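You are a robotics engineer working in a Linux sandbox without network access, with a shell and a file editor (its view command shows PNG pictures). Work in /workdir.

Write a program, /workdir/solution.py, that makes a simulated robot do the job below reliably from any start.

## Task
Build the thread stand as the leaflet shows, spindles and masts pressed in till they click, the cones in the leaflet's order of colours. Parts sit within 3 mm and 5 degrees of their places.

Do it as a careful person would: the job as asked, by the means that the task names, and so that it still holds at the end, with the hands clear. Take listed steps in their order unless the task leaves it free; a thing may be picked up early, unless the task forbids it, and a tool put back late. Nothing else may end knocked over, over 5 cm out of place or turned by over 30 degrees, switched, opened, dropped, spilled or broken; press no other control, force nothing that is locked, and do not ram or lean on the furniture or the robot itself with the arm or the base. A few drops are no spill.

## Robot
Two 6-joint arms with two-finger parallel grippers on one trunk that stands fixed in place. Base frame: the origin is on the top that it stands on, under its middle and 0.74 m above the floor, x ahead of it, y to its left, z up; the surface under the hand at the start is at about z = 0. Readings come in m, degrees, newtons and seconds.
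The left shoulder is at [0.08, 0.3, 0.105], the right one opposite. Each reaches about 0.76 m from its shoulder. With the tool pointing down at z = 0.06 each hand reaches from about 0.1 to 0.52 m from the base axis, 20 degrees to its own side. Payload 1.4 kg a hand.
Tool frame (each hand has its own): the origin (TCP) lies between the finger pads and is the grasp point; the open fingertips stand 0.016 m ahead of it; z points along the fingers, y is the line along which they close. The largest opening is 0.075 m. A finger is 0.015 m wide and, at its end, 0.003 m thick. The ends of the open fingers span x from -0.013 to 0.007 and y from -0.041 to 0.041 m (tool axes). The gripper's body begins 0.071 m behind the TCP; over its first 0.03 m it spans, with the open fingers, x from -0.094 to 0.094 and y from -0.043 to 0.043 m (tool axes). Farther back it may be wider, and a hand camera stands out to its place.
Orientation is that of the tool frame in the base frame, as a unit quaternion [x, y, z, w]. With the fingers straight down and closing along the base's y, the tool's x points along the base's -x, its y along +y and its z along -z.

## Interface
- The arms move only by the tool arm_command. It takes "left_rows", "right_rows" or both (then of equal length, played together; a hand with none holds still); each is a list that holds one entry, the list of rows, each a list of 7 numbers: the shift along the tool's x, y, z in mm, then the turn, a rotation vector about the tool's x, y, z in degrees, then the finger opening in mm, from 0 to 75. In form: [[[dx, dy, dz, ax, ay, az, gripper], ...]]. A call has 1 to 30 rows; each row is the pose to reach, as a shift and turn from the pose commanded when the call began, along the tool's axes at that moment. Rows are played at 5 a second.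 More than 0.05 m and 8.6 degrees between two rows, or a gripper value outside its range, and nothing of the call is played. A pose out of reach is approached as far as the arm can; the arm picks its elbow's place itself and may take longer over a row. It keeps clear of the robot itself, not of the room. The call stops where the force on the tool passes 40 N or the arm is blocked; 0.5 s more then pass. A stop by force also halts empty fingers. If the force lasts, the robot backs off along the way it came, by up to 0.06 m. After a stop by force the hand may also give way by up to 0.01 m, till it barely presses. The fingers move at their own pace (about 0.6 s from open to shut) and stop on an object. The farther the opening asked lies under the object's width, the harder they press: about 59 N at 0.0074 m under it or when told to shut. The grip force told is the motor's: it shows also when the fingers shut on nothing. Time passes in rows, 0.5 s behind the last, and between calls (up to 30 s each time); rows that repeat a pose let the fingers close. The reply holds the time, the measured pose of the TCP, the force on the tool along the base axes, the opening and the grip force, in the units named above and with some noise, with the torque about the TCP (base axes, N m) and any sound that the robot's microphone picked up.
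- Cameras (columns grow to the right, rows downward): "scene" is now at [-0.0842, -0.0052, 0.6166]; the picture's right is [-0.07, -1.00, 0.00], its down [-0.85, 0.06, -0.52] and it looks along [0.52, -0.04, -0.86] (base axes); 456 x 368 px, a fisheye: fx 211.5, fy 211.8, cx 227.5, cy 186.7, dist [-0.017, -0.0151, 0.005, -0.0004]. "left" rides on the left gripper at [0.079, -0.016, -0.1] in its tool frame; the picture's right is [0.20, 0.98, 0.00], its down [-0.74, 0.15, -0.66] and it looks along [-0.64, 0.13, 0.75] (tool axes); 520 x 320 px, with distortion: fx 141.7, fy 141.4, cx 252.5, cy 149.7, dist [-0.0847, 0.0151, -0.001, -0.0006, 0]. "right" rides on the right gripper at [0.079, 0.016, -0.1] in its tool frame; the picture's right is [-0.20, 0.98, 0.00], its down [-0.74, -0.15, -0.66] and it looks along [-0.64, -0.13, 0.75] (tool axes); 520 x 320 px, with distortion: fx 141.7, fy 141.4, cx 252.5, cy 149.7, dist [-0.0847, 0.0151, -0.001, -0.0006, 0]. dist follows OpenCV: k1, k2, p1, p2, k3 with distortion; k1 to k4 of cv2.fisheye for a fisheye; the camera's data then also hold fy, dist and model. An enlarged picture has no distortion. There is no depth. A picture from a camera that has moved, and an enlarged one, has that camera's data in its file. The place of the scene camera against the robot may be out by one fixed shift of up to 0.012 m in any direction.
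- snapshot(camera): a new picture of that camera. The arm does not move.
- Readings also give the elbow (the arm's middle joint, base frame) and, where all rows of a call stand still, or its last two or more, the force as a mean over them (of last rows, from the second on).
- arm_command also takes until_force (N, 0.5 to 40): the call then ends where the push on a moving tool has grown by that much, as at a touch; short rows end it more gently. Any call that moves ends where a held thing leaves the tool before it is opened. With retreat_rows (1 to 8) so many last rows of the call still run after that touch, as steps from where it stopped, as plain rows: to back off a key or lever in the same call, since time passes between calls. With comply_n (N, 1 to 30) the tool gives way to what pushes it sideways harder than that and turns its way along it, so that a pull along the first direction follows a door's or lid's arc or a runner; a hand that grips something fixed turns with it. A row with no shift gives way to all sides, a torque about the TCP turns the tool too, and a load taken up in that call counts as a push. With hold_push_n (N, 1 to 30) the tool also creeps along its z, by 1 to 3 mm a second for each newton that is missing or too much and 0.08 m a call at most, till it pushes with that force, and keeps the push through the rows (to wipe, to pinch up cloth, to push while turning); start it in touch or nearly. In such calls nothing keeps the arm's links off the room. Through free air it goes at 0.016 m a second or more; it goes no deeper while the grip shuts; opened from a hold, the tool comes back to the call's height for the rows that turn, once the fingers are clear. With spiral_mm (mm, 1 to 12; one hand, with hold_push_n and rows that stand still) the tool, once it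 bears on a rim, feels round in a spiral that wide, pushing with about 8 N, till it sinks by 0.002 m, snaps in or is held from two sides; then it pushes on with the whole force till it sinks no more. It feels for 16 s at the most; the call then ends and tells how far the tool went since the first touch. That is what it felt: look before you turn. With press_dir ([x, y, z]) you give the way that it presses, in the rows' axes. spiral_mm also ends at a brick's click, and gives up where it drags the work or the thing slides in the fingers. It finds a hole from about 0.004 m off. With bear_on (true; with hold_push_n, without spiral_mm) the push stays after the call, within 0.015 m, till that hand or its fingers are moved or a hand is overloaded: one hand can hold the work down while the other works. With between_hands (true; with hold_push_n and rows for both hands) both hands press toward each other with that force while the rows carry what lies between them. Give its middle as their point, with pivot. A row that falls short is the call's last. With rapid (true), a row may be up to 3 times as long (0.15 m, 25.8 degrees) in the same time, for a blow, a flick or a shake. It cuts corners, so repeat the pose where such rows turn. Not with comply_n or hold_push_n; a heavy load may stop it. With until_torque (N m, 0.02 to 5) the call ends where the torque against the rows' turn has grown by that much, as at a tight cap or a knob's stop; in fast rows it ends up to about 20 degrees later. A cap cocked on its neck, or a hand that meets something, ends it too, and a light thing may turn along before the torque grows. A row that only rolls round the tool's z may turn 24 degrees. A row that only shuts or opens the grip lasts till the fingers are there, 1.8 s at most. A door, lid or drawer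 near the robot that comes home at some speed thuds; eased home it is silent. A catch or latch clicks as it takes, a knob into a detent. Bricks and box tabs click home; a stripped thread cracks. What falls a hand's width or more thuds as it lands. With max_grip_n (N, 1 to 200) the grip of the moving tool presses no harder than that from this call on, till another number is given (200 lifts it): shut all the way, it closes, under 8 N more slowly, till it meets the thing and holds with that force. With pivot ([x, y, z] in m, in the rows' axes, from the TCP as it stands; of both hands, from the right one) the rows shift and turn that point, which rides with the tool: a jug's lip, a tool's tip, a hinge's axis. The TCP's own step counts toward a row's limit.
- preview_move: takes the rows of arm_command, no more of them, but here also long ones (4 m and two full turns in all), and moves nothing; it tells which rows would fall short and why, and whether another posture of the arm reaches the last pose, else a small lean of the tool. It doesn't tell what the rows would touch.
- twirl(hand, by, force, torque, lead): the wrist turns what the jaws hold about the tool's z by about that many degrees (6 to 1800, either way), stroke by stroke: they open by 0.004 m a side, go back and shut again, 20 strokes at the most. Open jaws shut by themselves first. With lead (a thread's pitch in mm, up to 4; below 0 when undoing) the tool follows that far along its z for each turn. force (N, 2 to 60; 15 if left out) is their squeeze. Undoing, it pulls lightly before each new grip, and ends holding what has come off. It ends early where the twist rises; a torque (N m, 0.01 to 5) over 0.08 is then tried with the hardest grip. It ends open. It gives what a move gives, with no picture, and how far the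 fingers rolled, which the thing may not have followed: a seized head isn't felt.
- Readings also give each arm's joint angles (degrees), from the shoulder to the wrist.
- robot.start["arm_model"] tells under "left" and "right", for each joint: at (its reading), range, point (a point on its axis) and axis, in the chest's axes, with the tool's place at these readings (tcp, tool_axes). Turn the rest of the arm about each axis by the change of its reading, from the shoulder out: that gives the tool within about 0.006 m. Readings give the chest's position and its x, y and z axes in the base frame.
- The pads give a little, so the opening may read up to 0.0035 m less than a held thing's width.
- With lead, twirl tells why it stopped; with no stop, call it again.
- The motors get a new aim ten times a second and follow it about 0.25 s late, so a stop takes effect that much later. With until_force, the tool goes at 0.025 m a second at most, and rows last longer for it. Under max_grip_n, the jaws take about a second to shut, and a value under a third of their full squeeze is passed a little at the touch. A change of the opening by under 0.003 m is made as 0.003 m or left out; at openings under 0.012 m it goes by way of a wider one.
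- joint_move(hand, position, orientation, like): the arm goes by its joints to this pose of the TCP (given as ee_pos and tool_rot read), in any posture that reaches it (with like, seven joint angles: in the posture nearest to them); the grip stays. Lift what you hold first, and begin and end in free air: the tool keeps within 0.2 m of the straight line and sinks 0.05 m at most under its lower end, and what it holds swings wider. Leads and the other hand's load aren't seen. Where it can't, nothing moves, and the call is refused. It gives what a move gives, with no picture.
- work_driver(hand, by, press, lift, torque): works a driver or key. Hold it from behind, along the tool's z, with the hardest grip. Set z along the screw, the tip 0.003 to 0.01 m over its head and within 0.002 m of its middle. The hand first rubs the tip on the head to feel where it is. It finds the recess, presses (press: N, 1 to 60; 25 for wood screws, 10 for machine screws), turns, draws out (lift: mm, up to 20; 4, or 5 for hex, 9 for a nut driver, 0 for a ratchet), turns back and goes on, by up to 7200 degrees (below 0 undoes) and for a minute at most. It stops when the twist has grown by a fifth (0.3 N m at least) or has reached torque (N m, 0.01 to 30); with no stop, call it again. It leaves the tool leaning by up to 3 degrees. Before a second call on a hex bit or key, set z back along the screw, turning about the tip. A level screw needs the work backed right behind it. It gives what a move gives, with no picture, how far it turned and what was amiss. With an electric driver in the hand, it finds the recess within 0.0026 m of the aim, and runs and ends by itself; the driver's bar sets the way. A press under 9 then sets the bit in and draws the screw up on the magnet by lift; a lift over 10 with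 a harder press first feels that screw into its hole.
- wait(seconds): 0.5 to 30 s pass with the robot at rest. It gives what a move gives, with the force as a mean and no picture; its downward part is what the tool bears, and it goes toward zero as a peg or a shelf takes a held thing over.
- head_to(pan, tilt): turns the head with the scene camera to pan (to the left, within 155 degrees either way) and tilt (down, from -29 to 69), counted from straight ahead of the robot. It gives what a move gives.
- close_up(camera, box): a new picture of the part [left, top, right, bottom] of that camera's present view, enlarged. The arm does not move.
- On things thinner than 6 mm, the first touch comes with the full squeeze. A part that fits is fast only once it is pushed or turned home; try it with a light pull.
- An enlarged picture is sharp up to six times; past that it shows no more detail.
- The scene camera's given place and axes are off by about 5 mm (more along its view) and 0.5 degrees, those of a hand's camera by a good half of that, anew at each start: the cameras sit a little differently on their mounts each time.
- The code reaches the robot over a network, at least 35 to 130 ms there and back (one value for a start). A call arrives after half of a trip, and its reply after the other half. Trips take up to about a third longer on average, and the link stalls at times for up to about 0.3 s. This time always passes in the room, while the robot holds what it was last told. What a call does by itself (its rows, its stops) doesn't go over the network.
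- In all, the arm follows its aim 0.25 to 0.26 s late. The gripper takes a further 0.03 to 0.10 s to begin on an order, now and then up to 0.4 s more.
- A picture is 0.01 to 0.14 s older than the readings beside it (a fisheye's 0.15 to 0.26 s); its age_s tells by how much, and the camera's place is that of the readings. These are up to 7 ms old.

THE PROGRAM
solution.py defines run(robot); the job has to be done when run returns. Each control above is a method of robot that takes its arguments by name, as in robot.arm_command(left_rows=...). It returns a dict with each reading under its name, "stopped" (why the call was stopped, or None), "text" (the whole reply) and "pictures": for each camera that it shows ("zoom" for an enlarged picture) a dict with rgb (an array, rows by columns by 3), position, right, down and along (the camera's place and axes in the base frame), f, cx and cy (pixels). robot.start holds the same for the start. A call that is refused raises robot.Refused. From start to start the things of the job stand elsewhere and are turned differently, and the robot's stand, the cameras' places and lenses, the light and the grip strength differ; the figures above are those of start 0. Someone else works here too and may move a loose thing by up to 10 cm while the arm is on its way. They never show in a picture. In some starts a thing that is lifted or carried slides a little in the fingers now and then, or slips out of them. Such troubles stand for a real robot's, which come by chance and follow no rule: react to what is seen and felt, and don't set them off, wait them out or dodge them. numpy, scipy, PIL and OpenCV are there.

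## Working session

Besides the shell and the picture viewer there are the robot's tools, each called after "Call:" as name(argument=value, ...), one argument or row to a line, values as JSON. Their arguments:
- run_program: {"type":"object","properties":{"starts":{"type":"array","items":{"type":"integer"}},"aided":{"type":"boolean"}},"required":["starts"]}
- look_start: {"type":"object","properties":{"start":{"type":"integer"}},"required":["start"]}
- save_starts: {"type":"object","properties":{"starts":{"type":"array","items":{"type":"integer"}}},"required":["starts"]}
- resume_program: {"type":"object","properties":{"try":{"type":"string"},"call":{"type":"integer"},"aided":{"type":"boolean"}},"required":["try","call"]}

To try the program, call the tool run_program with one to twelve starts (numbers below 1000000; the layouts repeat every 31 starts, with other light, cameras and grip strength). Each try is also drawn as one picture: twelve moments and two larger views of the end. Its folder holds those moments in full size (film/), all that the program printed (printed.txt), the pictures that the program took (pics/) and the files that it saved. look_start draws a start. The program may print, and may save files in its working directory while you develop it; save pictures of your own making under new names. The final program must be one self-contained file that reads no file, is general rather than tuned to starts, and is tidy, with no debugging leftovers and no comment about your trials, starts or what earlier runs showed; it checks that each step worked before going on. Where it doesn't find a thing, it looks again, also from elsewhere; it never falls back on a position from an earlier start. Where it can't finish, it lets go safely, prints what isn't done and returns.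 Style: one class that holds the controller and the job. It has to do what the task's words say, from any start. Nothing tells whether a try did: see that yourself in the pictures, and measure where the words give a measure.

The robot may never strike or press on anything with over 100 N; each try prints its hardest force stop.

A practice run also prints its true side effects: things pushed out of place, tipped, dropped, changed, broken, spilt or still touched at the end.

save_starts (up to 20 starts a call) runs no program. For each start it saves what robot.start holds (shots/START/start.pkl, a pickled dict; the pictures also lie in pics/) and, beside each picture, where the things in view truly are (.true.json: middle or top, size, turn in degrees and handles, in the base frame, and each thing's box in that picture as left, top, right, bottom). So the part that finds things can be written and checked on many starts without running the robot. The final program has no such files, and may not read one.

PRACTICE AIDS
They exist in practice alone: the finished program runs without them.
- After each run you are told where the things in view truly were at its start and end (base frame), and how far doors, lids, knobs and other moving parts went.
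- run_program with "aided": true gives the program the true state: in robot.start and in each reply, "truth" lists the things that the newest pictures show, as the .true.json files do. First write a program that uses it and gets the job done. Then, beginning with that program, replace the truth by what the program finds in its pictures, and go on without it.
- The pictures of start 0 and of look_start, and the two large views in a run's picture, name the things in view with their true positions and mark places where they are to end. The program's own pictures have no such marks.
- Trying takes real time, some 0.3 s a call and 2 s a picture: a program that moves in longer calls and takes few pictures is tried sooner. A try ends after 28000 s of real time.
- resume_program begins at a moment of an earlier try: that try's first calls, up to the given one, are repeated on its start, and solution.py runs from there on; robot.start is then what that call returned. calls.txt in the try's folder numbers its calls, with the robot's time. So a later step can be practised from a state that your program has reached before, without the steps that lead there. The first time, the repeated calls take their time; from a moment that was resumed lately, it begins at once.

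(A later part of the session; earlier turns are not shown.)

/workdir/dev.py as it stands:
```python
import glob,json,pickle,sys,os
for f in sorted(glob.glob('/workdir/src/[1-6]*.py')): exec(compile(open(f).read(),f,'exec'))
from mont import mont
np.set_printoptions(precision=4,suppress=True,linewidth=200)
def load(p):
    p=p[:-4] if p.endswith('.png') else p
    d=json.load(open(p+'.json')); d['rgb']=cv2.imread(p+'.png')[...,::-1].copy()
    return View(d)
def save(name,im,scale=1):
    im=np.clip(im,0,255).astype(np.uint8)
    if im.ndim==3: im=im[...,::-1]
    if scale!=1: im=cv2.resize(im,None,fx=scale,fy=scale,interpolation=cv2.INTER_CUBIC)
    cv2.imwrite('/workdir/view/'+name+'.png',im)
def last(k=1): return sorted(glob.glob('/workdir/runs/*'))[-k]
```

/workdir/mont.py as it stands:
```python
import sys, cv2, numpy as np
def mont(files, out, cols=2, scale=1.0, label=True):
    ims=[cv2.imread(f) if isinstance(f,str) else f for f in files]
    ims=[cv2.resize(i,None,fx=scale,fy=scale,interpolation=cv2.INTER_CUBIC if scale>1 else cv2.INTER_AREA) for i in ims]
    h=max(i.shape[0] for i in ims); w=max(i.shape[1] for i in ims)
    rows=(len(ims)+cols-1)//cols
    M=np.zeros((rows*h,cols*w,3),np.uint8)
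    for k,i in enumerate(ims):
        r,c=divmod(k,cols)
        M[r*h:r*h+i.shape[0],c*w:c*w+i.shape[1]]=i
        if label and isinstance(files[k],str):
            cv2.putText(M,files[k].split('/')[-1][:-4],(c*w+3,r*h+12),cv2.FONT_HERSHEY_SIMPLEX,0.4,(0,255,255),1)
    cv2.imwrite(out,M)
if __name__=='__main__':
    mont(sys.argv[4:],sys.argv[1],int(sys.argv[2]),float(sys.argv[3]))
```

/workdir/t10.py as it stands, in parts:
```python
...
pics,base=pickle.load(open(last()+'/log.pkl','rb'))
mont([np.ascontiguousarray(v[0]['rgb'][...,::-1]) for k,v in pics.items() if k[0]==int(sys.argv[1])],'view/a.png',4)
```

Call:
run_program(
  starts=[0,1,2,3,4,6,8,11,12,14,16,18],
  aided=true,
)

```text
start 0: the program ran to its end; ended at 16 s after 22 calls; force stops 0; side effects: none; picture: runs/008_start0/film.png
truly, at the start (base frame, m): stand base middle [0.362, -0.108, 0.018], turned -90.0 degrees; cone holder middle [0.479, 0.06, 0.031], turned 14.0 degrees; machine cone middle [0.205, 0.073, 0.054], turned 69.0 degrees; cone holder middle [0.483, -0.034, 0.031], turned 0.0 degrees; machine cone middle [0.354, 0.225, 0.054], turned 32.0 degrees; cone holder middle [0.177, -0.208, 0.028], turned -135.0 degrees; machine cone middle [0.208, 0.205, 0.054], turned 154.0 degrees; cone holder middle [0.496, -0.106, 0.031], turned 115.0 degrees; machine cone middle [0.338, 0.127, 0.054], turned 150.0 degrees; cone holder middle [0.468, -0.217, 0.031], turned -156.0 degrees; machine cone middle [0.461, 0.208, 0.054], turned 71.0 degrees; guide bar middle [0.285, -0.067, 0.017], turned -90.0 degrees; spindle middle [0.248, -0.359, 0.071], turned 0.0 degrees; spindle middle [0.29, -0.356, 0.071], turned 0.0 degrees; spindle middle [0.332, -0.355, 0.07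], turned -1.0 degrees; mast middle [0.452, -0.362, 0.104], turned 0.0 degrees
truly, at the end (base frame, m): stand base middle [0.362, -0.108, 0.018], turned -90.0 degrees; cone holder middle [0.479, 0.06, 0.031], turned 14.0 degrees; machine cone middle [0.205, 0.073, 0.054], turned 69.0 degrees; cone holder middle [0.483, -0.034, 0.031], turned 0.0 degrees; machine cone middle [0.354, 0.225, 0.054], turned 32.0 degrees; cone holder middle [0.177, -0.208, 0.028], turned -135.0 degrees; machine cone middle [0.208, 0.205, 0.054], turned 154.0 degrees; cone holder middle [0.496, -0.106, 0.031], turned 115.0 degrees; machine cone middle [0.338, 0.127, 0.054], turned 150.0 degrees; cone holder middle [0.468, -0.217, 0.031], turned -156.0 degrees; machine cone middle [0.461, 0.208, 0.054], turned 71.0 degrees; guide bar middle [0.285, -0.067, 0.017], turned -90.0 degrees; spindle middle [0.248, -0.359, 0.071], turned 0.0 degrees; spindle middle [0.29, -0.356, 0.071], turned 0.0 degrees; spindle middle [0.332, -0.355, 0.07], turned -1.0 degrees; spindle middle [0.37, -0.354, 0.07], turned 16.0 degrees
mount left [-1.07 -0.22  3.94]
mount right None

start 1: the program ran to its end; ended at 16 s after 22 calls; force stops 0; side effects: none; picture: runs/008_start1/film.png
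truly, at the start (base frame, m): stand base middle [0.359, -0.103, 0.018], turned -90.0 degrees; cone holder middle [0.178, -0.055, 0.029], turned -167.0 degrees; machine cone middle [0.461, -0.018, 0.054], turned -134.0 degrees; cone holder middle [0.522, 0.152, 0.031], turned 133.0 degrees; machine cone middle [0.463, 0.229, 0.054], turned 151.0 degrees; cone holder middle [0.48, -0.103, 0.031], turned 0.0 degrees; machine cone middle [0.121, 0.082, 0.019], turned -100.0 degrees; cone holder middle [0.53, -0.423, 0.031], turned 108.0 degrees; machine cone middle [0.233, 0.231, 0.054], turned -10.0 degrees; cone holder middle [0.365, -0.429, 0.031], turned -158.0 degrees; machine cone middle [0.38, 0.176, 0.054], turned 114.0 degrees; guide bar middle [0.245, -0.103, 0.024], turned -90.0 degrees; spindle middle [0.244, -0.353, 0.071], turned 0.0 degrees; spindle middle [0.286, -0.353, 0.071], turned 0.0 degrees; spindle middle [0.328, -0.353, 0.071], turned 0.0 degrees; mast middle [0.454, -0.353, 0.104], turned 0.0 degrees
truly, at the end (base frame, m): stand base middle [0.359, -0.103, 0.018], turned -90.0 degrees; cone holder middle [0.178, -0.055, 0.029], turned -167.0 degrees; machine cone middle [0.461, -0.018, 0.054], turned -134.0 degrees; cone holder middle [0.522, 0.152, 0.031], turned 133.0 degrees; machine cone middle [0.463, 0.229, 0.054], turned 151.0 degrees; cone holder middle [0.48, -0.103, 0.031], turned 0.0 degrees; machine cone middle [0.121, 0.082, 0.019], turned -100.0 degrees; cone holder middle [0.53, -0.423, 0.031], turned 108.0 degrees; machine cone middle [0.233, 0.231, 0.054], turned -10.0 degrees; cone holder middle [0.365, -0.429, 0.031], turned -158.0 degrees; machine cone middle [0.38, 0.176, 0.054], turned 114.0 degrees; guide bar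 middle [0.245, -0.103, 0.024], turned -90.0 degrees; spindle middle [0.286, -0.353, 0.071], turned 0.0 degrees; spindle middle [0.328, -0.353, 0.071], turned 0.0 degrees; spindle middle [0.37, -0.353, 0.071], turned 0.0 degrees; spindle middle [0.412, -0.353, 0.071], turned 0.0 degrees
mount left [-1.98  2.22  4.53]
mount right None

start 2: the program ran to its end; ended at 17 s after 22 calls; force stops 0; side effects: none; picture: runs/008_start2/film.png
truly, at the start (base frame, m): stand base middle [0.35, -0.106, 0.018], turned -90.0 degrees; cone holder middle [0.468, 0.103, 0.031], turned -18.0 degrees; machine cone middle [0.477, 0.202, 0.054], turned -5.0 degrees; cone holder middle [0.474, 0.038, 0.031], turned -167.0 degrees; machine cone middle [0.235, 0.21, 0.054], turned -122.0 degrees; cone holder middle [0.471, -0.105, 0.031], turned 0.0 degrees; machine cone middle [0.197, 0.133, 0.054], turned -8.0 degrees; cone holder middle [0.47, -0.032, 0.031], turned 174.0 degrees; machine cone middle [0.314, 0.124, 0.054], turned -95.0 degrees; cone holder middle [0.414, -0.446, 0.031], turned -75.0 degrees; machine cone middle [0.381, 0.189, 0.054], turned 112.0 degrees; guide bar middle [0.203, -0.078, 0.017], turned 112.0 degrees; spindle middle [0.236, -0.357, 0.071], turned 0.0 degrees; spindle middle [0.278, -0.357, 0.071], turned 0.0 degrees; spindle middle [0.32, -0.356, 0.071], turned 0.0 degrees; spindle middle [0.362, -0.356, 0.071], turned 0.0 degrees
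truly, at the end (base frame, m): stand base middle [0.35, -0.106, 0.018], turned -90.0 degrees; cone holder middle [0.468, 0.103, 0.031], turned -18.0 degrees; machine cone middle [0.477, 0.202, 0.054], turned -5.0 degrees; cone holder middle [0.474, 0.038, 0.031], turned -167.0 degrees; machine cone middle [0.235, 0.21, 0.054], turned -122.0 degrees; cone holder middle [0.471, -0.105, 0.031], turned 0.0 degrees; machine cone middle [0.197, 0.133, 0.054], turned -8.0 degrees; cone holder middle [0.47, -0.032, 0.031], turned 174.0 degrees; machine cone middle [0.314, 0.124, 0.054], turned -95.0 degrees; cone holder middle [0.414, -0.446, 0.031], turned -75.0 degrees; machine cone middle [0.381, 0.189, 0.054], turned 112.0 degrees; guide bar middle [0.203, -0.078, 0.017], turned 112.0 degrees; spindle middle [0.236, -0.357, 0.071], turned 0.0 degrees; spindle middle [0.278, -0.357, 0.071], turned 0.0 degrees; spindle middle [0.32, -0.356, 0.071], turned 0.0 degrees; spindle middle [0.362, -0.356, 0.071], turned 0.0 degrees
mount left [ 0.98 -0.37 -2.75]
mount right None

start 3: the program ran to its end; ended at 16 s after 22 calls; force stops 0; side effects: none; picture: runs/008_start3/film.png
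truly, at the start (base frame, m): stand base middle [0.358, -0.1, 0.018], turned -90.0 degrees; cone holder middle [0.483, 0.105, 0.031], turned 113.0 degrees; machine cone middle [0.314, 0.125, 0.054], turned -115.0 degrees; cone holder middle [0.174, 0.003, 0.029], turned -173.0 degrees; machine cone middle [0.269, 0.212, 0.054], turned -101.0 degrees; cone holder middle [0.47, -0.137, 0.031], turned -33.0 degrees; machine cone middle [0.118, 0.137, 0.019], turned -89.0 degrees; cone holder middle [0.478, -0.271, 0.031], turned 148.0 degrees; machine cone middle [0.476, 0.233, 0.054], turned 152.0 degrees; cone holder middle [0.452, -0.436, 0.031], turned -176.0 degrees; machine cone middle [0.341, 0.194, 0.054], turned -165.0 degrees; guide bar middle [0.262, -0.101, 0.024], turned -86.0 degrees; spindle middle [0.244, -0.35, 0.071], turned 0.0 degrees; spindle middle [0.286, -0.35, 0.071], turned 0.0 degrees; spindle middle [0.328, -0.35, 0.071], turned 0.0 degrees; spindle middle [0.37, -0.35, 0.071], turned 0.0 degrees
truly, at the end (base frame, m): stand base middle [0.358, -0.1, 0.018], turned -90.0 degrees; cone holder middle [0.483, 0.105, 0.031], turned 113.0 degrees; machine cone middle [0.314, 0.125, 0.054], turned -115.0 degrees; cone holder middle [0.174, 0.003, 0.029], turned -173.0 degrees; machine cone middle [0.269, 0.212, 0.054], turned -101.0 degrees; cone holder middle [0.47, -0.137, 0.031], turned -33.0 degrees; machine cone middle [0.118, 0.137, 0.019], turned -89.0 degrees; cone holder middle [0.478, -0.271, 0.031], turned 148.0 degrees; machine cone middle [0.476, 0.233, 0.054], turned 152.0 degrees; cone holder middle [0.452, -0.436, 0.031], turned -176.0 degrees; machine cone middle [0.341, 0.194, 0.054], turned -165.0 degrees; guide bar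 middle [0.262, -0.101, 0.024], turned -86.0 degrees; spindle middle [0.286, -0.35, 0.071], turned 0.0 degrees; spindle middle [0.328, -0.35, 0.071], turned 0.0 degrees; spindle middle [0.37, -0.35, 0.071], turned 0.0 degrees; spindle middle [0.412, -0.35, 0.071], turned 0.0 degrees
mount left [-0.34 -1.85  3.27]
mount right [ 0.3  -0.66 -1.99]

start 4: the program ran to its end; ended at 16 s after 22 calls; force stops 0; side effects: none; picture: runs/008_start4/film.png
truly, at the start (base frame, m): stand base middle [0.358, -0.1, 0.018], turned -90.0 degrees; cone holder middle [0.458, 0.062, 0.031], turned 177.0 degrees; machine cone middle [0.476, 0.233, 0.054], turned 156.0 degrees; cone holder middle [0.48, -0.027, 0.031], turned 0.0 degrees; machine cone middle [0.295, 0.212, 0.054], turned 50.0 degrees; cone holder middle [0.459, -0.239, 0.031], turned 42.0 degrees; machine cone middle [0.114, 0.092, 0.019], turned 92.0 degrees; cone holder middle [0.457, -0.115, 0.031], turned 150.0 degrees; machine cone middle [0.218, 0.208, 0.054], turned -173.0 degrees; machine cone middle [0.385, 0.247, 0.054], turned -37.0 degrees; guide bar middle [0.177, -0.17, 0.006], turned 90.0 degrees; spindle middle [0.244, -0.35, 0.071], turned 0.0 degrees; spindle middle [0.286, -0.35, 0.071], turned 0.0 degrees; spindle middle [0.328, -0.35, 0.071], turned 0.0 degrees; spindle middle [0.37, -0.35, 0.071], turned 0.0 degrees; spindle middle [0.412, -0.35, 0.071], turned 0.0 degrees
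truly, at the end (base frame, m): stand base middle [0.358, -0.1, 0.018], turned -90.0 degrees; cone holder middle [0.458, 0.062, 0.031], turned 177.0 degrees; machine cone middle [0.476, 0.233, 0.054], turned 156.0 degrees; cone holder middle [0.48, -0.027, 0.031], turned 0.0 degrees; machine cone middle [0.295, 0.212, 0.054], turned 50.0 degrees; cone holder middle [0.459, -0.239, 0.031], turned 42.0 degrees; machine cone middle [0.114, 0.092, 0.019], turned 92.0 degrees; cone holder middle [0.457, -0.115, 0.031], turned 150.0 degrees; machine cone middle [0.218, 0.208, 0.054], turned -173.0 degrees; cone holder middle [0.566, -0.399, 0.031], turned -44.0 degrees; machine cone middle [0.385, 0.247, 0.054], turned -37.0 degrees; guide bar middle [0.177, -0.17, 0.006], turned 90.0 degrees; spindle middle [0.286, -0.35, 0.071], turned 0.0 degrees; spindle middle [0.328, -0.35, 0.071], turned 0.0 degrees; spindle middle [0.37, -0.35, 0.071], turned 0.0 degrees; spindle middle [0.412, -0.35, 0.071], turned 0.0 degrees
mount left [-1.35  3.59  2.47]
mount right None

start 6: the program ran to its end; ended at 17 s after 22 calls; force stops 0; side effects: none; picture: runs/008_start6/film.png
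truly, at the start (base frame, m): stand base middle [0.358, -0.1, 0.018], turned -90.0 degrees; cone holder middle [0.483, 0.213, 0.031], turned -133.0 degrees; machine cone middle [0.494, 0.088, 0.054], turned -1.0 degrees; cone holder middle [0.461, -0.037, 0.031], turned 141.0 degrees; machine cone middle [0.255, 0.33, 0.019], turned 2.0 degrees; cone holder middle [0.467, -0.175, 0.031], turned 47.0 degrees; machine cone middle [0.295, 0.159, 0.054], turned 76.0 degrees; cone holder middle [0.574, -0.41, 0.031], turned 121.0 degrees; machine cone middle [0.113, 0.088, 0.019], turned 101.0 degrees; cone holder middle [0.479, -0.271, 0.031], turned 85.0 degrees; machine cone middle [0.41, 0.149, 0.054], turned 11.0 degrees; guide bar middle [0.185, -0.121, 0.012], turned -76.0 degrees; spindle middle [0.244, -0.35, 0.071], turned 0.0 degrees; spindle middle [0.286, -0.35, 0.071], turned 0.0 degrees; spindle middle [0.328, -0.35, 0.071], turned 0.0 degrees; spindle middle [0.37, -0.35, 0.071], turned 0.0 degrees
truly, at the end (base frame, m): stand base middle [0.358, -0.1, 0.018], turned -90.0 degrees; cone holder middle [0.483, 0.213, 0.031], turned -133.0 degrees; machine cone middle [0.494, 0.088, 0.054], turned -1.0 degrees; cone holder middle [0.461, -0.037, 0.031], turned 141.0 degrees; machine cone middle [0.255, 0.33, 0.019], turned 2.0 degrees; cone holder middle [0.467, -0.175, 0.031], turned 47.0 degrees; machine cone middle [0.295, 0.159, 0.054], turned 76.0 degrees; cone holder middle [0.574, -0.41, 0.031], turned 121.0 degrees; machine cone middle [0.113, 0.088, 0.019], turned 101.0 degrees; cone holder middle [0.479, -0.271, 0.031], turned 85.0 degrees; machine cone middle [0.41, 0.149, 0.054], turned 11.0 degrees; guide bar middle [0.185, -0.121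, 0.012], turned -76.0 degrees; spindle middle [0.286, -0.35, 0.071], turned 0.0 degrees; spindle middle [0.328, -0.35, 0.071], turned 0.0 degrees; spindle middle [0.37, -0.35, 0.071], turned 0.0 degrees; spindle middle [0.412, -0.35, 0.071], turned 0.0 degrees
mount left [-1.52 -1.44 -0.76]
mount right None

start 8: the program ran to its end; ended at 17 s after 22 calls; force stops 0; side effects: none; picture: runs/008_start8/film.png
truly, at the start (base frame, m): stand base middle [0.345, -0.103, 0.018], turned -89.0 degrees; cone holder middle [0.485, -0.164, 0.031], turned -10.0 degrees; machine cone middle [0.42, 0.14, 0.054], turned 129.0 degrees; cone holder middle [0.455, -0.07, 0.031], turned -33.0 degrees; machine cone middle [0.311, 0.325, 0.019], turned 170.0 degrees; cone holder middle [0.439, 0.23, 0.031], turned 23.0 degrees; machine cone middle [0.237, 0.13, 0.054], turned 101.0 degrees; cone holder middle [0.17, -0.242, 0.029], turned -27.0 degrees; machine cone middle [0.324, 0.15, 0.054], turned -16.0 degrees; cone holder middle [0.476, -0.268, 0.031], turned 151.0 degrees; machine cone middle [0.193, 0.218, 0.054], turned 76.0 degrees; guide bar middle [0.231, -0.105, 0.024], turned -89.0 degrees; spindle middle [0.235, -0.355, 0.071], turned 1.0 degrees; spindle middle [0.277, -0.355, 0.071], turned 1.0 degrees; spindle middle [0.319, -0.354, 0.071], turned 1.0 degrees; mast middle [0.445, -0.351, 0.104], turned 1.0 degrees
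truly, at the end (base frame, m): stand base middle [0.345, -0.103, 0.018], turned -89.0 degrees; cone holder middle [0.485, -0.164, 0.031], turned -10.0 degrees; machine cone middle [0.42, 0.14, 0.054], turned 129.0 degrees; cone holder middle [0.455, -0.07, 0.031], turned -33.0 degrees; machine cone middle [0.311, 0.325, 0.019], turned 170.0 degrees; cone holder middle [0.439, 0.23, 0.031], turned 23.0 degrees; machine cone middle [0.237, 0.13, 0.054], turned 101.0 degrees; cone holder middle [0.17, -0.242, 0.029], turned -27.0 degrees; machine cone middle [0.324, 0.15, 0.054], turned -16.0 degrees; cone holder middle [0.476, -0.268, 0.031], turned 151.0 degrees; machine cone middle [0.193, 0.218, 0.054], turned 76.0 degrees; guide bar middle [0.231, -0.105, 0.024], turned -89.0 degrees; spindle middle [0.235, -0.355, 0.071], turned 1.0 degrees; spindle middle [0.277, -0.355, 0.071], turned 1.0 degrees; spindle middle [0.319, -0.354, 0.071], turned 1.0 degrees; spindle middle [0.361, -0.353, 0.071], turned 1.0 degrees
mount left [-0.54  1.84  2.18]
mount right None

start 11: the program ran to its end; ended at 17 s after 22 calls; force stops 0; side effects: none; picture: runs/008_start11/film.png
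truly, at the start (base frame, m): stand base middle [0.339, 0.1, 0.018], turned -87.0 degrees; cone holder middle [0.454, 0.251, 0.031], turned 3.0 degrees; machine cone middle [0.385, 0.337, 0.054], turned 3.0 degrees; cone holder middle [0.464, 0.192, 0.031], turned -167.0 degrees; machine cone middle [0.319, 0.334, 0.054], turned -73.0 degrees; cone holder middle [0.442, 0.046, 0.031], turned 82.0 degrees; machine cone middle [0.195, 0.359, 0.054], turned -109.0 degrees; cone holder middle [0.446, -0.026, 0.031], turned 130.0 degrees; machine cone middle [0.46, 0.393, 0.054], turned 57.0 degrees; cone holder middle [0.551, -0.217, 0.031], turned -101.0 degrees; machine cone middle [0.34, 0.442, 0.054], turned 172.0 degrees; guide bar middle [0.161, 0.088, 0.017], turned -118.0 degrees; spindle middle [0.32, -0.151, 0.071], turned 3.0 degrees; spindle middle [0.362, -0.15, 0.071], turned 3.0 degrees; spindle middle [0.404, -0.148, 0.071], turned 3.0 degrees; mast middle [0.446, -0.146, 0.104], turned 3.0 degrees
truly, at the end (base frame, m): stand base middle [0.339, 0.1, 0.018], turned -87.0 degrees; cone holder middle [0.454, 0.251, 0.031], turned 3.0 degrees; machine cone middle [0.385, 0.337, 0.054], turned 3.0 degrees; cone holder middle [0.464, 0.192, 0.031], turned -167.0 degrees; machine cone middle [0.319, 0.334, 0.054], turned -73.0 degrees; cone holder middle [0.442, 0.046, 0.031], turned 82.0 degrees; cone holder middle [0.446, -0.026, 0.031], turned 130.0 degrees; machine cone middle [0.46, 0.393, 0.054], turned 57.0 degrees; cone holder middle [0.551, -0.217, 0.031], turned -101.0 degrees; machine cone middle [0.34, 0.442, 0.054], turned 172.0 degrees; guide bar middle [0.161, 0.088, 0.017], turned -118.0 degrees; spindle middle [0.236, -0.155, 0.071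], turned 3.0 degrees; spindle middle [0.278, -0.153, 0.071], turned 3.0 degrees; spindle middle [0.32, -0.151, 0.071], turned 3.0 degrees; spindle middle [0.362, -0.15, 0.071], turned 3.0 degrees; spindle middle [0.404, -0.148, 0.071], turned 3.0 degrees
mount left [ 0.4   2.42 -0.85]
mount right [-2.48 -3.58  3.07]

start 12: the program ran to its end; ended at 18 s after 22 calls; force stops 0; side effects: none; picture: runs/008_start12/film.png
truly, at the start (base frame, m): stand base middle [0.358, -0.15, 0.018], turned -90.0 degrees; cone holder middle [0.485, 0.034, 0.031], turned 145.0 degrees; machine cone middle [0.263, 0.173, 0.054], turned 127.0 degrees; cone holder middle [0.48, -0.077, 0.031], turned 0.0 degrees; machine cone middle [0.35, 0.198, 0.054], turned -129.0 degrees; cone holder middle [0.467, -0.153, 0.031], turned -14.0 degrees; machine cone middle [0.255, 0.085, 0.054], turned 100.0 degrees; cone holder middle [0.578, -0.406, 0.031], turned 87.0 degrees; machine cone middle [0.413, 0.12, 0.054], turned -82.0 degrees; cone holder middle [0.464, -0.317, 0.031], turned -112.0 degrees; machine cone middle [0.492, 0.16, 0.054], turned -163.0 degrees; guide bar middle [0.185, -0.099, 0.011], turned 96.0 degrees; spindle middle [0.244, -0.4, 0.071], turned 0.0 degrees; spindle middle [0.286, -0.4, 0.071], turned 0.0 degrees; mast middle [0.454, -0.4, 0.104], turned 0.0 degrees; mast middle [0.496, -0.4, 0.104], turned 0.0 degrees
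truly, at the end (base frame, m): stand base middle [0.358, -0.15, 0.018], turned -90.0 degrees; cone holder middle [0.485, 0.034, 0.031], turned 145.0 degrees; machine cone middle [0.263, 0.173, 0.054], turned 127.0 degrees; cone holder middle [0.48, -0.077, 0.031], turned 0.0 degrees; machine cone middle [0.35, 0.198, 0.054], turned -129.0 degrees; cone holder middle [0.467, -0.153, 0.031], turned -14.0 degrees; machine cone middle [0.255, 0.085, 0.054], turned 100.0 degrees; cone holder middle [0.578, -0.406, 0.031], turned 87.0 degrees; machine cone middle [0.413, 0.12, 0.054], turned -82.0 degrees; cone holder middle [0.464, -0.317, 0.031], turned -112.0 degrees; machine cone middle [0.492, 0.16, 0.054], turned -163.0 degrees; guide bar middle [0.185, -0.099, 0.011], turned 96.0 degrees; spindle middle [0.328, -0.4, 0.071], turned 0.0 degrees; spindle middle [0.37, -0.4, 0.071], turned 0.0 degrees; spindle middle [0.412, -0.4, 0.071], turned 0.0 degrees; mast middle [0.454, -0.4, 0.104], turned 0.0 degrees
mount left [-0.71  0.63  3.4 ]
mount right None

start 14: the program ran to its end; ended at 17 s after 22 calls; force stops 0; side effects: none; picture: runs/008_start14/film.png
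truly, at the start (base frame, m): stand base middle [0.339, -0.106, 0.018], turned -88.0 degrees; cone holder middle [0.481, 0.166, 0.031], turned 155.0 degrees; machine cone middle [0.47, -0.104, 0.054], turned -69.0 degrees; cone holder middle [0.26, 0.212, 0.031], turned 2.0 degrees; machine cone middle [0.084, 0.102, 0.019], turned 91.0 degrees; cone holder middle [0.44, 0.048, 0.031], turned -177.0 degrees; machine cone middle [0.191, 0.228, 0.054], turned -91.0 degrees; cone holder middle [0.508, -0.435, 0.031], turned -109.0 degrees; machine cone middle [0.274, 0.123, 0.054], turned 46.0 degrees; cone holder middle [0.401, -0.424, 0.031], turned 175.0 degrees; machine cone middle [0.34, 0.313, 0.019], turned 167.0 degrees; guide bar middle [0.223, -0.122, 0.024], turned -90.0 degrees; spindle middle [0.232, -0.359, 0.071], turned 2.0 degrees; spindle middle [0.274, -0.358, 0.071], turned 2.0 degrees; spindle middle [0.316, -0.357, 0.071], turned 2.0 degrees; spindle middle [0.358, -0.356, 0.071], turned 2.0 degrees
truly, at the end (base frame, m): stand base middle [0.339, -0.106, 0.018], turned -88.0 degrees; cone holder middle [0.481, 0.166, 0.031], turned 155.0 degrees; machine cone middle [0.47, -0.104, 0.054], turned -69.0 degrees; cone holder middle [0.26, 0.212, 0.031], turned 2.0 degrees; machine cone middle [0.084, 0.102, 0.019], turned 91.0 degrees; cone holder middle [0.44, 0.048, 0.031], turned -177.0 degrees; machine cone middle [0.191, 0.228, 0.054], turned -91.0 degrees; cone holder middle [0.508, -0.435, 0.031], turned -109.0 degrees; machine cone middle [0.274, 0.123, 0.054], turned 46.0 degrees; cone holder middle [0.401, -0.424, 0.031], turned 175.0 degrees; machine cone middle [0.34, 0.313, 0.019], turned 167.0 degrees; guide bar middle [0.223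, -0.122, 0.024], turned -90.0 degrees; spindle middle [0.274, -0.358, 0.071], turned 2.0 degrees; spindle middle [0.316, -0.357, 0.071], turned 2.0 degrees; spindle middle [0.358, -0.356, 0.071], turned 2.0 degrees; spindle middle [0.4, -0.355, 0.071], turned 2.0 degrees
mount left [ 1.43 -1.98 -1.24]
mount right None

start 16: the program ran to its end; ended at 17 s after 22 calls; force stops 0; side effects: none; picture: runs/008_start16/film.png
truly, at the start (base frame, m): stand base middle [0.344, -0.114, 0.018], turned -91.0 degrees; cone holder middle [0.433, 0.249, 0.029], turned 111.0 degrees; machine cone middle [0.189, 0.202, 0.054], turned -110.0 degrees; cone holder middle [0.466, -0.042, 0.031], turned -1.0 degrees; machine cone middle [0.342, 0.303, 0.019], turned 178.0 degrees; cone holder middle [0.465, -0.115, 0.031], turned -1.0 degrees; machine cone middle [0.109, 0.105, 0.019], turned -104.0 degrees; cone holder middle [0.458, -0.232, 0.031], turned 167.0 degrees; machine cone middle [0.321, 0.132, 0.054], turned 140.0 degrees; cone holder middle [0.556, -0.375, 0.031], turned 33.0 degrees; machine cone middle [0.471, 0.138, 0.054], turned -84.0 degrees; guide bar middle [0.23, -0.113, 0.024], turned -91.0 degrees; spindle middle [0.227, -0.363, 0.071], turned -1.0 degrees; spindle middle [0.269, -0.364, 0.071], turned -1.0 degrees; spindle middle [0.311, -0.364, 0.071], turned -1.0 degrees; spindle middle [0.353, -0.364, 0.071], turned -1.0 degrees
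truly, at the end (base frame, m): stand base middle [0.344, -0.114, 0.018], turned -91.0 degrees; cone holder middle [0.433, 0.249, 0.029], turned 111.0 degrees; machine cone middle [0.189, 0.202, 0.054], turned -110.0 degrees; cone holder middle [0.466, -0.042, 0.031], turned -1.0 degrees; machine cone middle [0.342, 0.303, 0.019], turned 178.0 degrees; cone holder middle [0.465, -0.115, 0.031], turned -1.0 degrees; machine cone middle [0.109, 0.105, 0.019], turned -104.0 degrees; cone holder middle [0.458, -0.232, 0.031], turned 167.0 degrees; machine cone middle [0.321, 0.132, 0.054], turned 140.0 degrees; cone holder middle [0.556, -0.375, 0.031], turned 33.0 degrees; machine cone middle [0.471, 0.138, 0.054], turned -84.0 degrees; guide bar middle [0.23, -0.113, 0.024], turned -91.0 degrees; spindle middle [0.227, -0.363, 0.071], turned -1.0 degrees; spindle middle [0.269, -0.364, 0.071], turned -1.0 degrees; spindle middle [0.311, -0.364, 0.071], turned -1.0 degrees; spindle middle [0.353, -0.364, 0.071], turned -1.0 degrees
mount left [ 2.02 -0.94 -0.22]
mount right [-2.21  5.96  3.24]

start 18: the program ran to its end; ended at 17 s after 22 calls; force stops 0; side effects: none; picture: runs/008_start18/film.png
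truly, at the start (base frame, m): stand base middle [0.358, -0.1, 0.018], turned -90.0 degrees; cone holder middle [0.448, 0.139, 0.031], turned 154.0 degrees; machine cone middle [0.529, 0.148, 0.054], turned -177.0 degrees; cone holder middle [0.48, -0.027, 0.031], turned 0.0 degrees; machine cone middle [0.119, 0.161, 0.019], turned 83.0 degrees; cone holder middle [0.48, -0.1, 0.031], turned 0.0 degrees; machine cone middle [0.45, 0.056, 0.054], turned 90.0 degrees; cone holder middle [0.498, -0.418, 0.031], turned 10.0 degrees; machine cone middle [0.351, 0.226, 0.054], turned 174.0 degrees; cone holder middle [0.478, -0.188, 0.031], turned -147.0 degrees; machine cone middle [0.12, 0.115, 0.019], turned -78.0 degrees; guide bar middle [0.245, -0.1, 0.024], turned -90.0 degrees; spindle middle [0.244, -0.35, 0.071], turned 0.0 degrees; spindle middle [0.286, -0.35, 0.071], turned 0.0 degrees; spindle middle [0.328, -0.35, 0.071], turned 0.0 degrees; spindle middle [0.37, -0.35, 0.071], turned 0.0 degrees
truly, at the end (base frame, m): stand base middle [0.358, -0.1, 0.018], turned -90.0 degrees; cone holder middle [0.448, 0.139, 0.031], turned 154.0 degrees; machine cone middle [0.529, 0.148, 0.054], turned -177.0 degrees; cone holder middle [0.48, -0.027, 0.031], turned 0.0 degrees; machine cone middle [0.119, 0.161, 0.019], turned 83.0 degrees; cone holder middle [0.48, -0.1, 0.031], turned 0.0 degrees; machine cone middle [0.45, 0.056, 0.054], turned 90.0 degrees; cone holder middle [0.498, -0.418, 0.031], turned 10.0 degrees; machine cone middle [0.351, 0.226, 0.054], turned 174.0 degrees; cone holder middle [0.478, -0.188, 0.031], turned -147.0 degrees; machine cone middle [0.12, 0.115, 0.019], turned -78.0 degrees; guide bar middle [0.245, -0.1, 0.024],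 turned -90.0 degrees; spindle middle [0.244, -0.35, 0.071], turned 0.0 degrees; spindle middle [0.286, -0.35, 0.071], turned 0.0 degrees; spindle middle [0.328, -0.35, 0.071], turned 0.0 degrees; spindle middle [0.37, -0.35, 0.071], turned 0.0 degrees
mount left [-1.84 -1.59  2.44]
mount right [-3.53  0.53  2.67]
```

```bash
cd /workdir
cat > v1.py <<'EOF'
from dev import *
import sys
key=sys.argv[1]; ims=[]
for f in sorted(glob.glob('runs/008_*/log.pkl'),key=lambda f:int(f.split('start')[1].split('/')[0])):
    d=pickle.load(open(f,'rb')); im=d[key]['rgb'][...,::-1].copy(); cv2.putText(im,f.split('start')[1].split('/')[0],(3,15),0,0.6,(0,255,255),2); ims.append(im)
mont(ims,'view/a.png',4,float(sys.argv[2]) if len(sys.argv)>2 else 1)
EOF
python3 v1.py all
```

```text
(no output)
```

View /workdir/view/a.png

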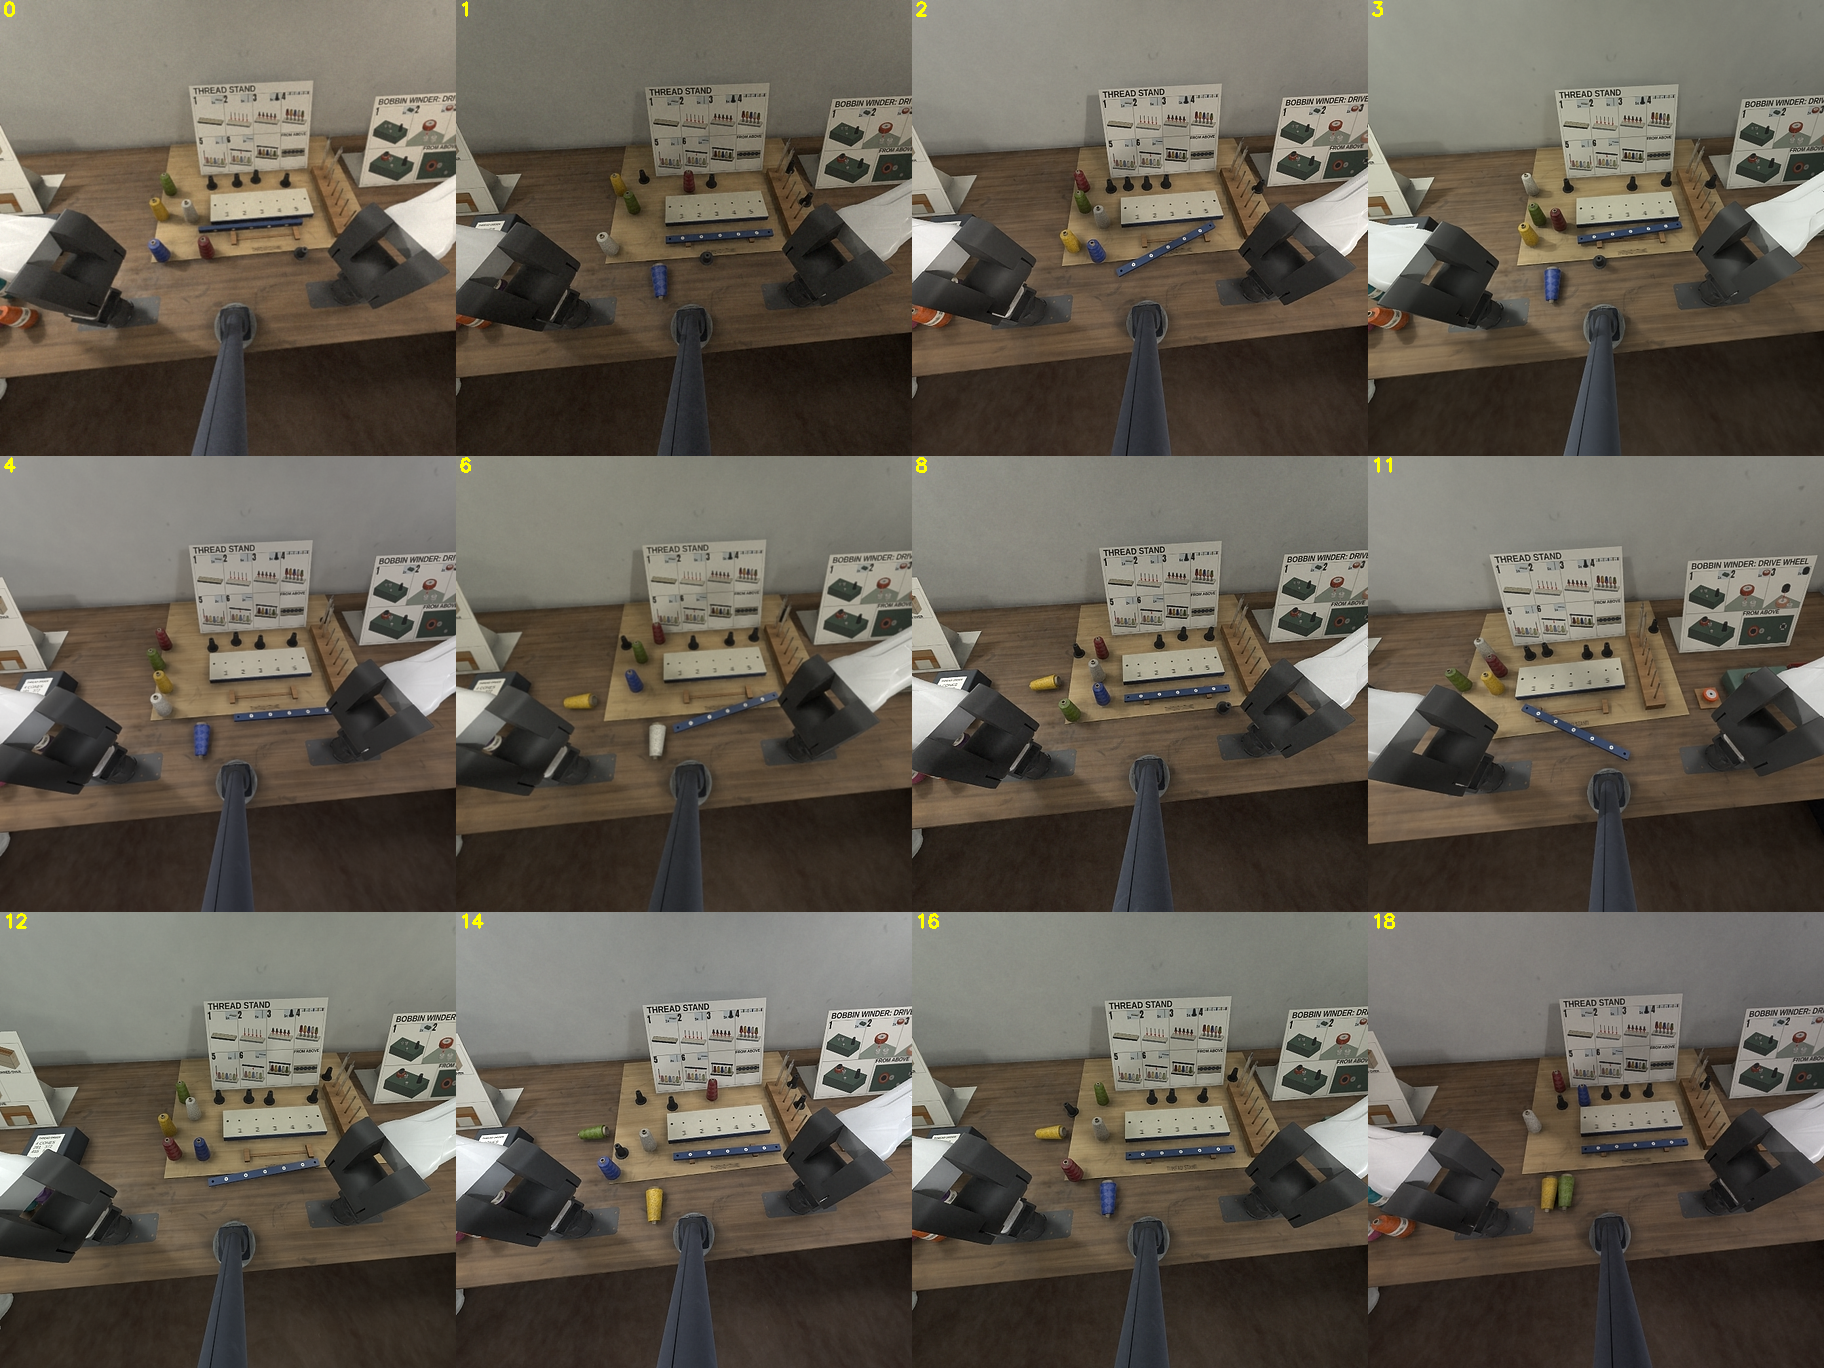

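```bash
cd /workdir && cat > v2.py <<'EOF'
from dev import *
import sys
ims=[]
for a in sys.argv[2:]:
    s,key=a.split(':'); d=pickle.load(open(f'runs/008_start{s}/log.pkl','rb')); ims.append(d[key]['rgb'][...,::-1].copy())
mont(ims,'view/a.png',int(sys.argv[1]),1.0)
EOF
python3 v2.py 4 11:rack 1:rack 18:rack 4:rack 6:tile02 6:tile12 18:tile01 0:tile01 11:leaflet 1:leaflet 0:tipsright 0:tipsleft
```

```text
(no output)
```

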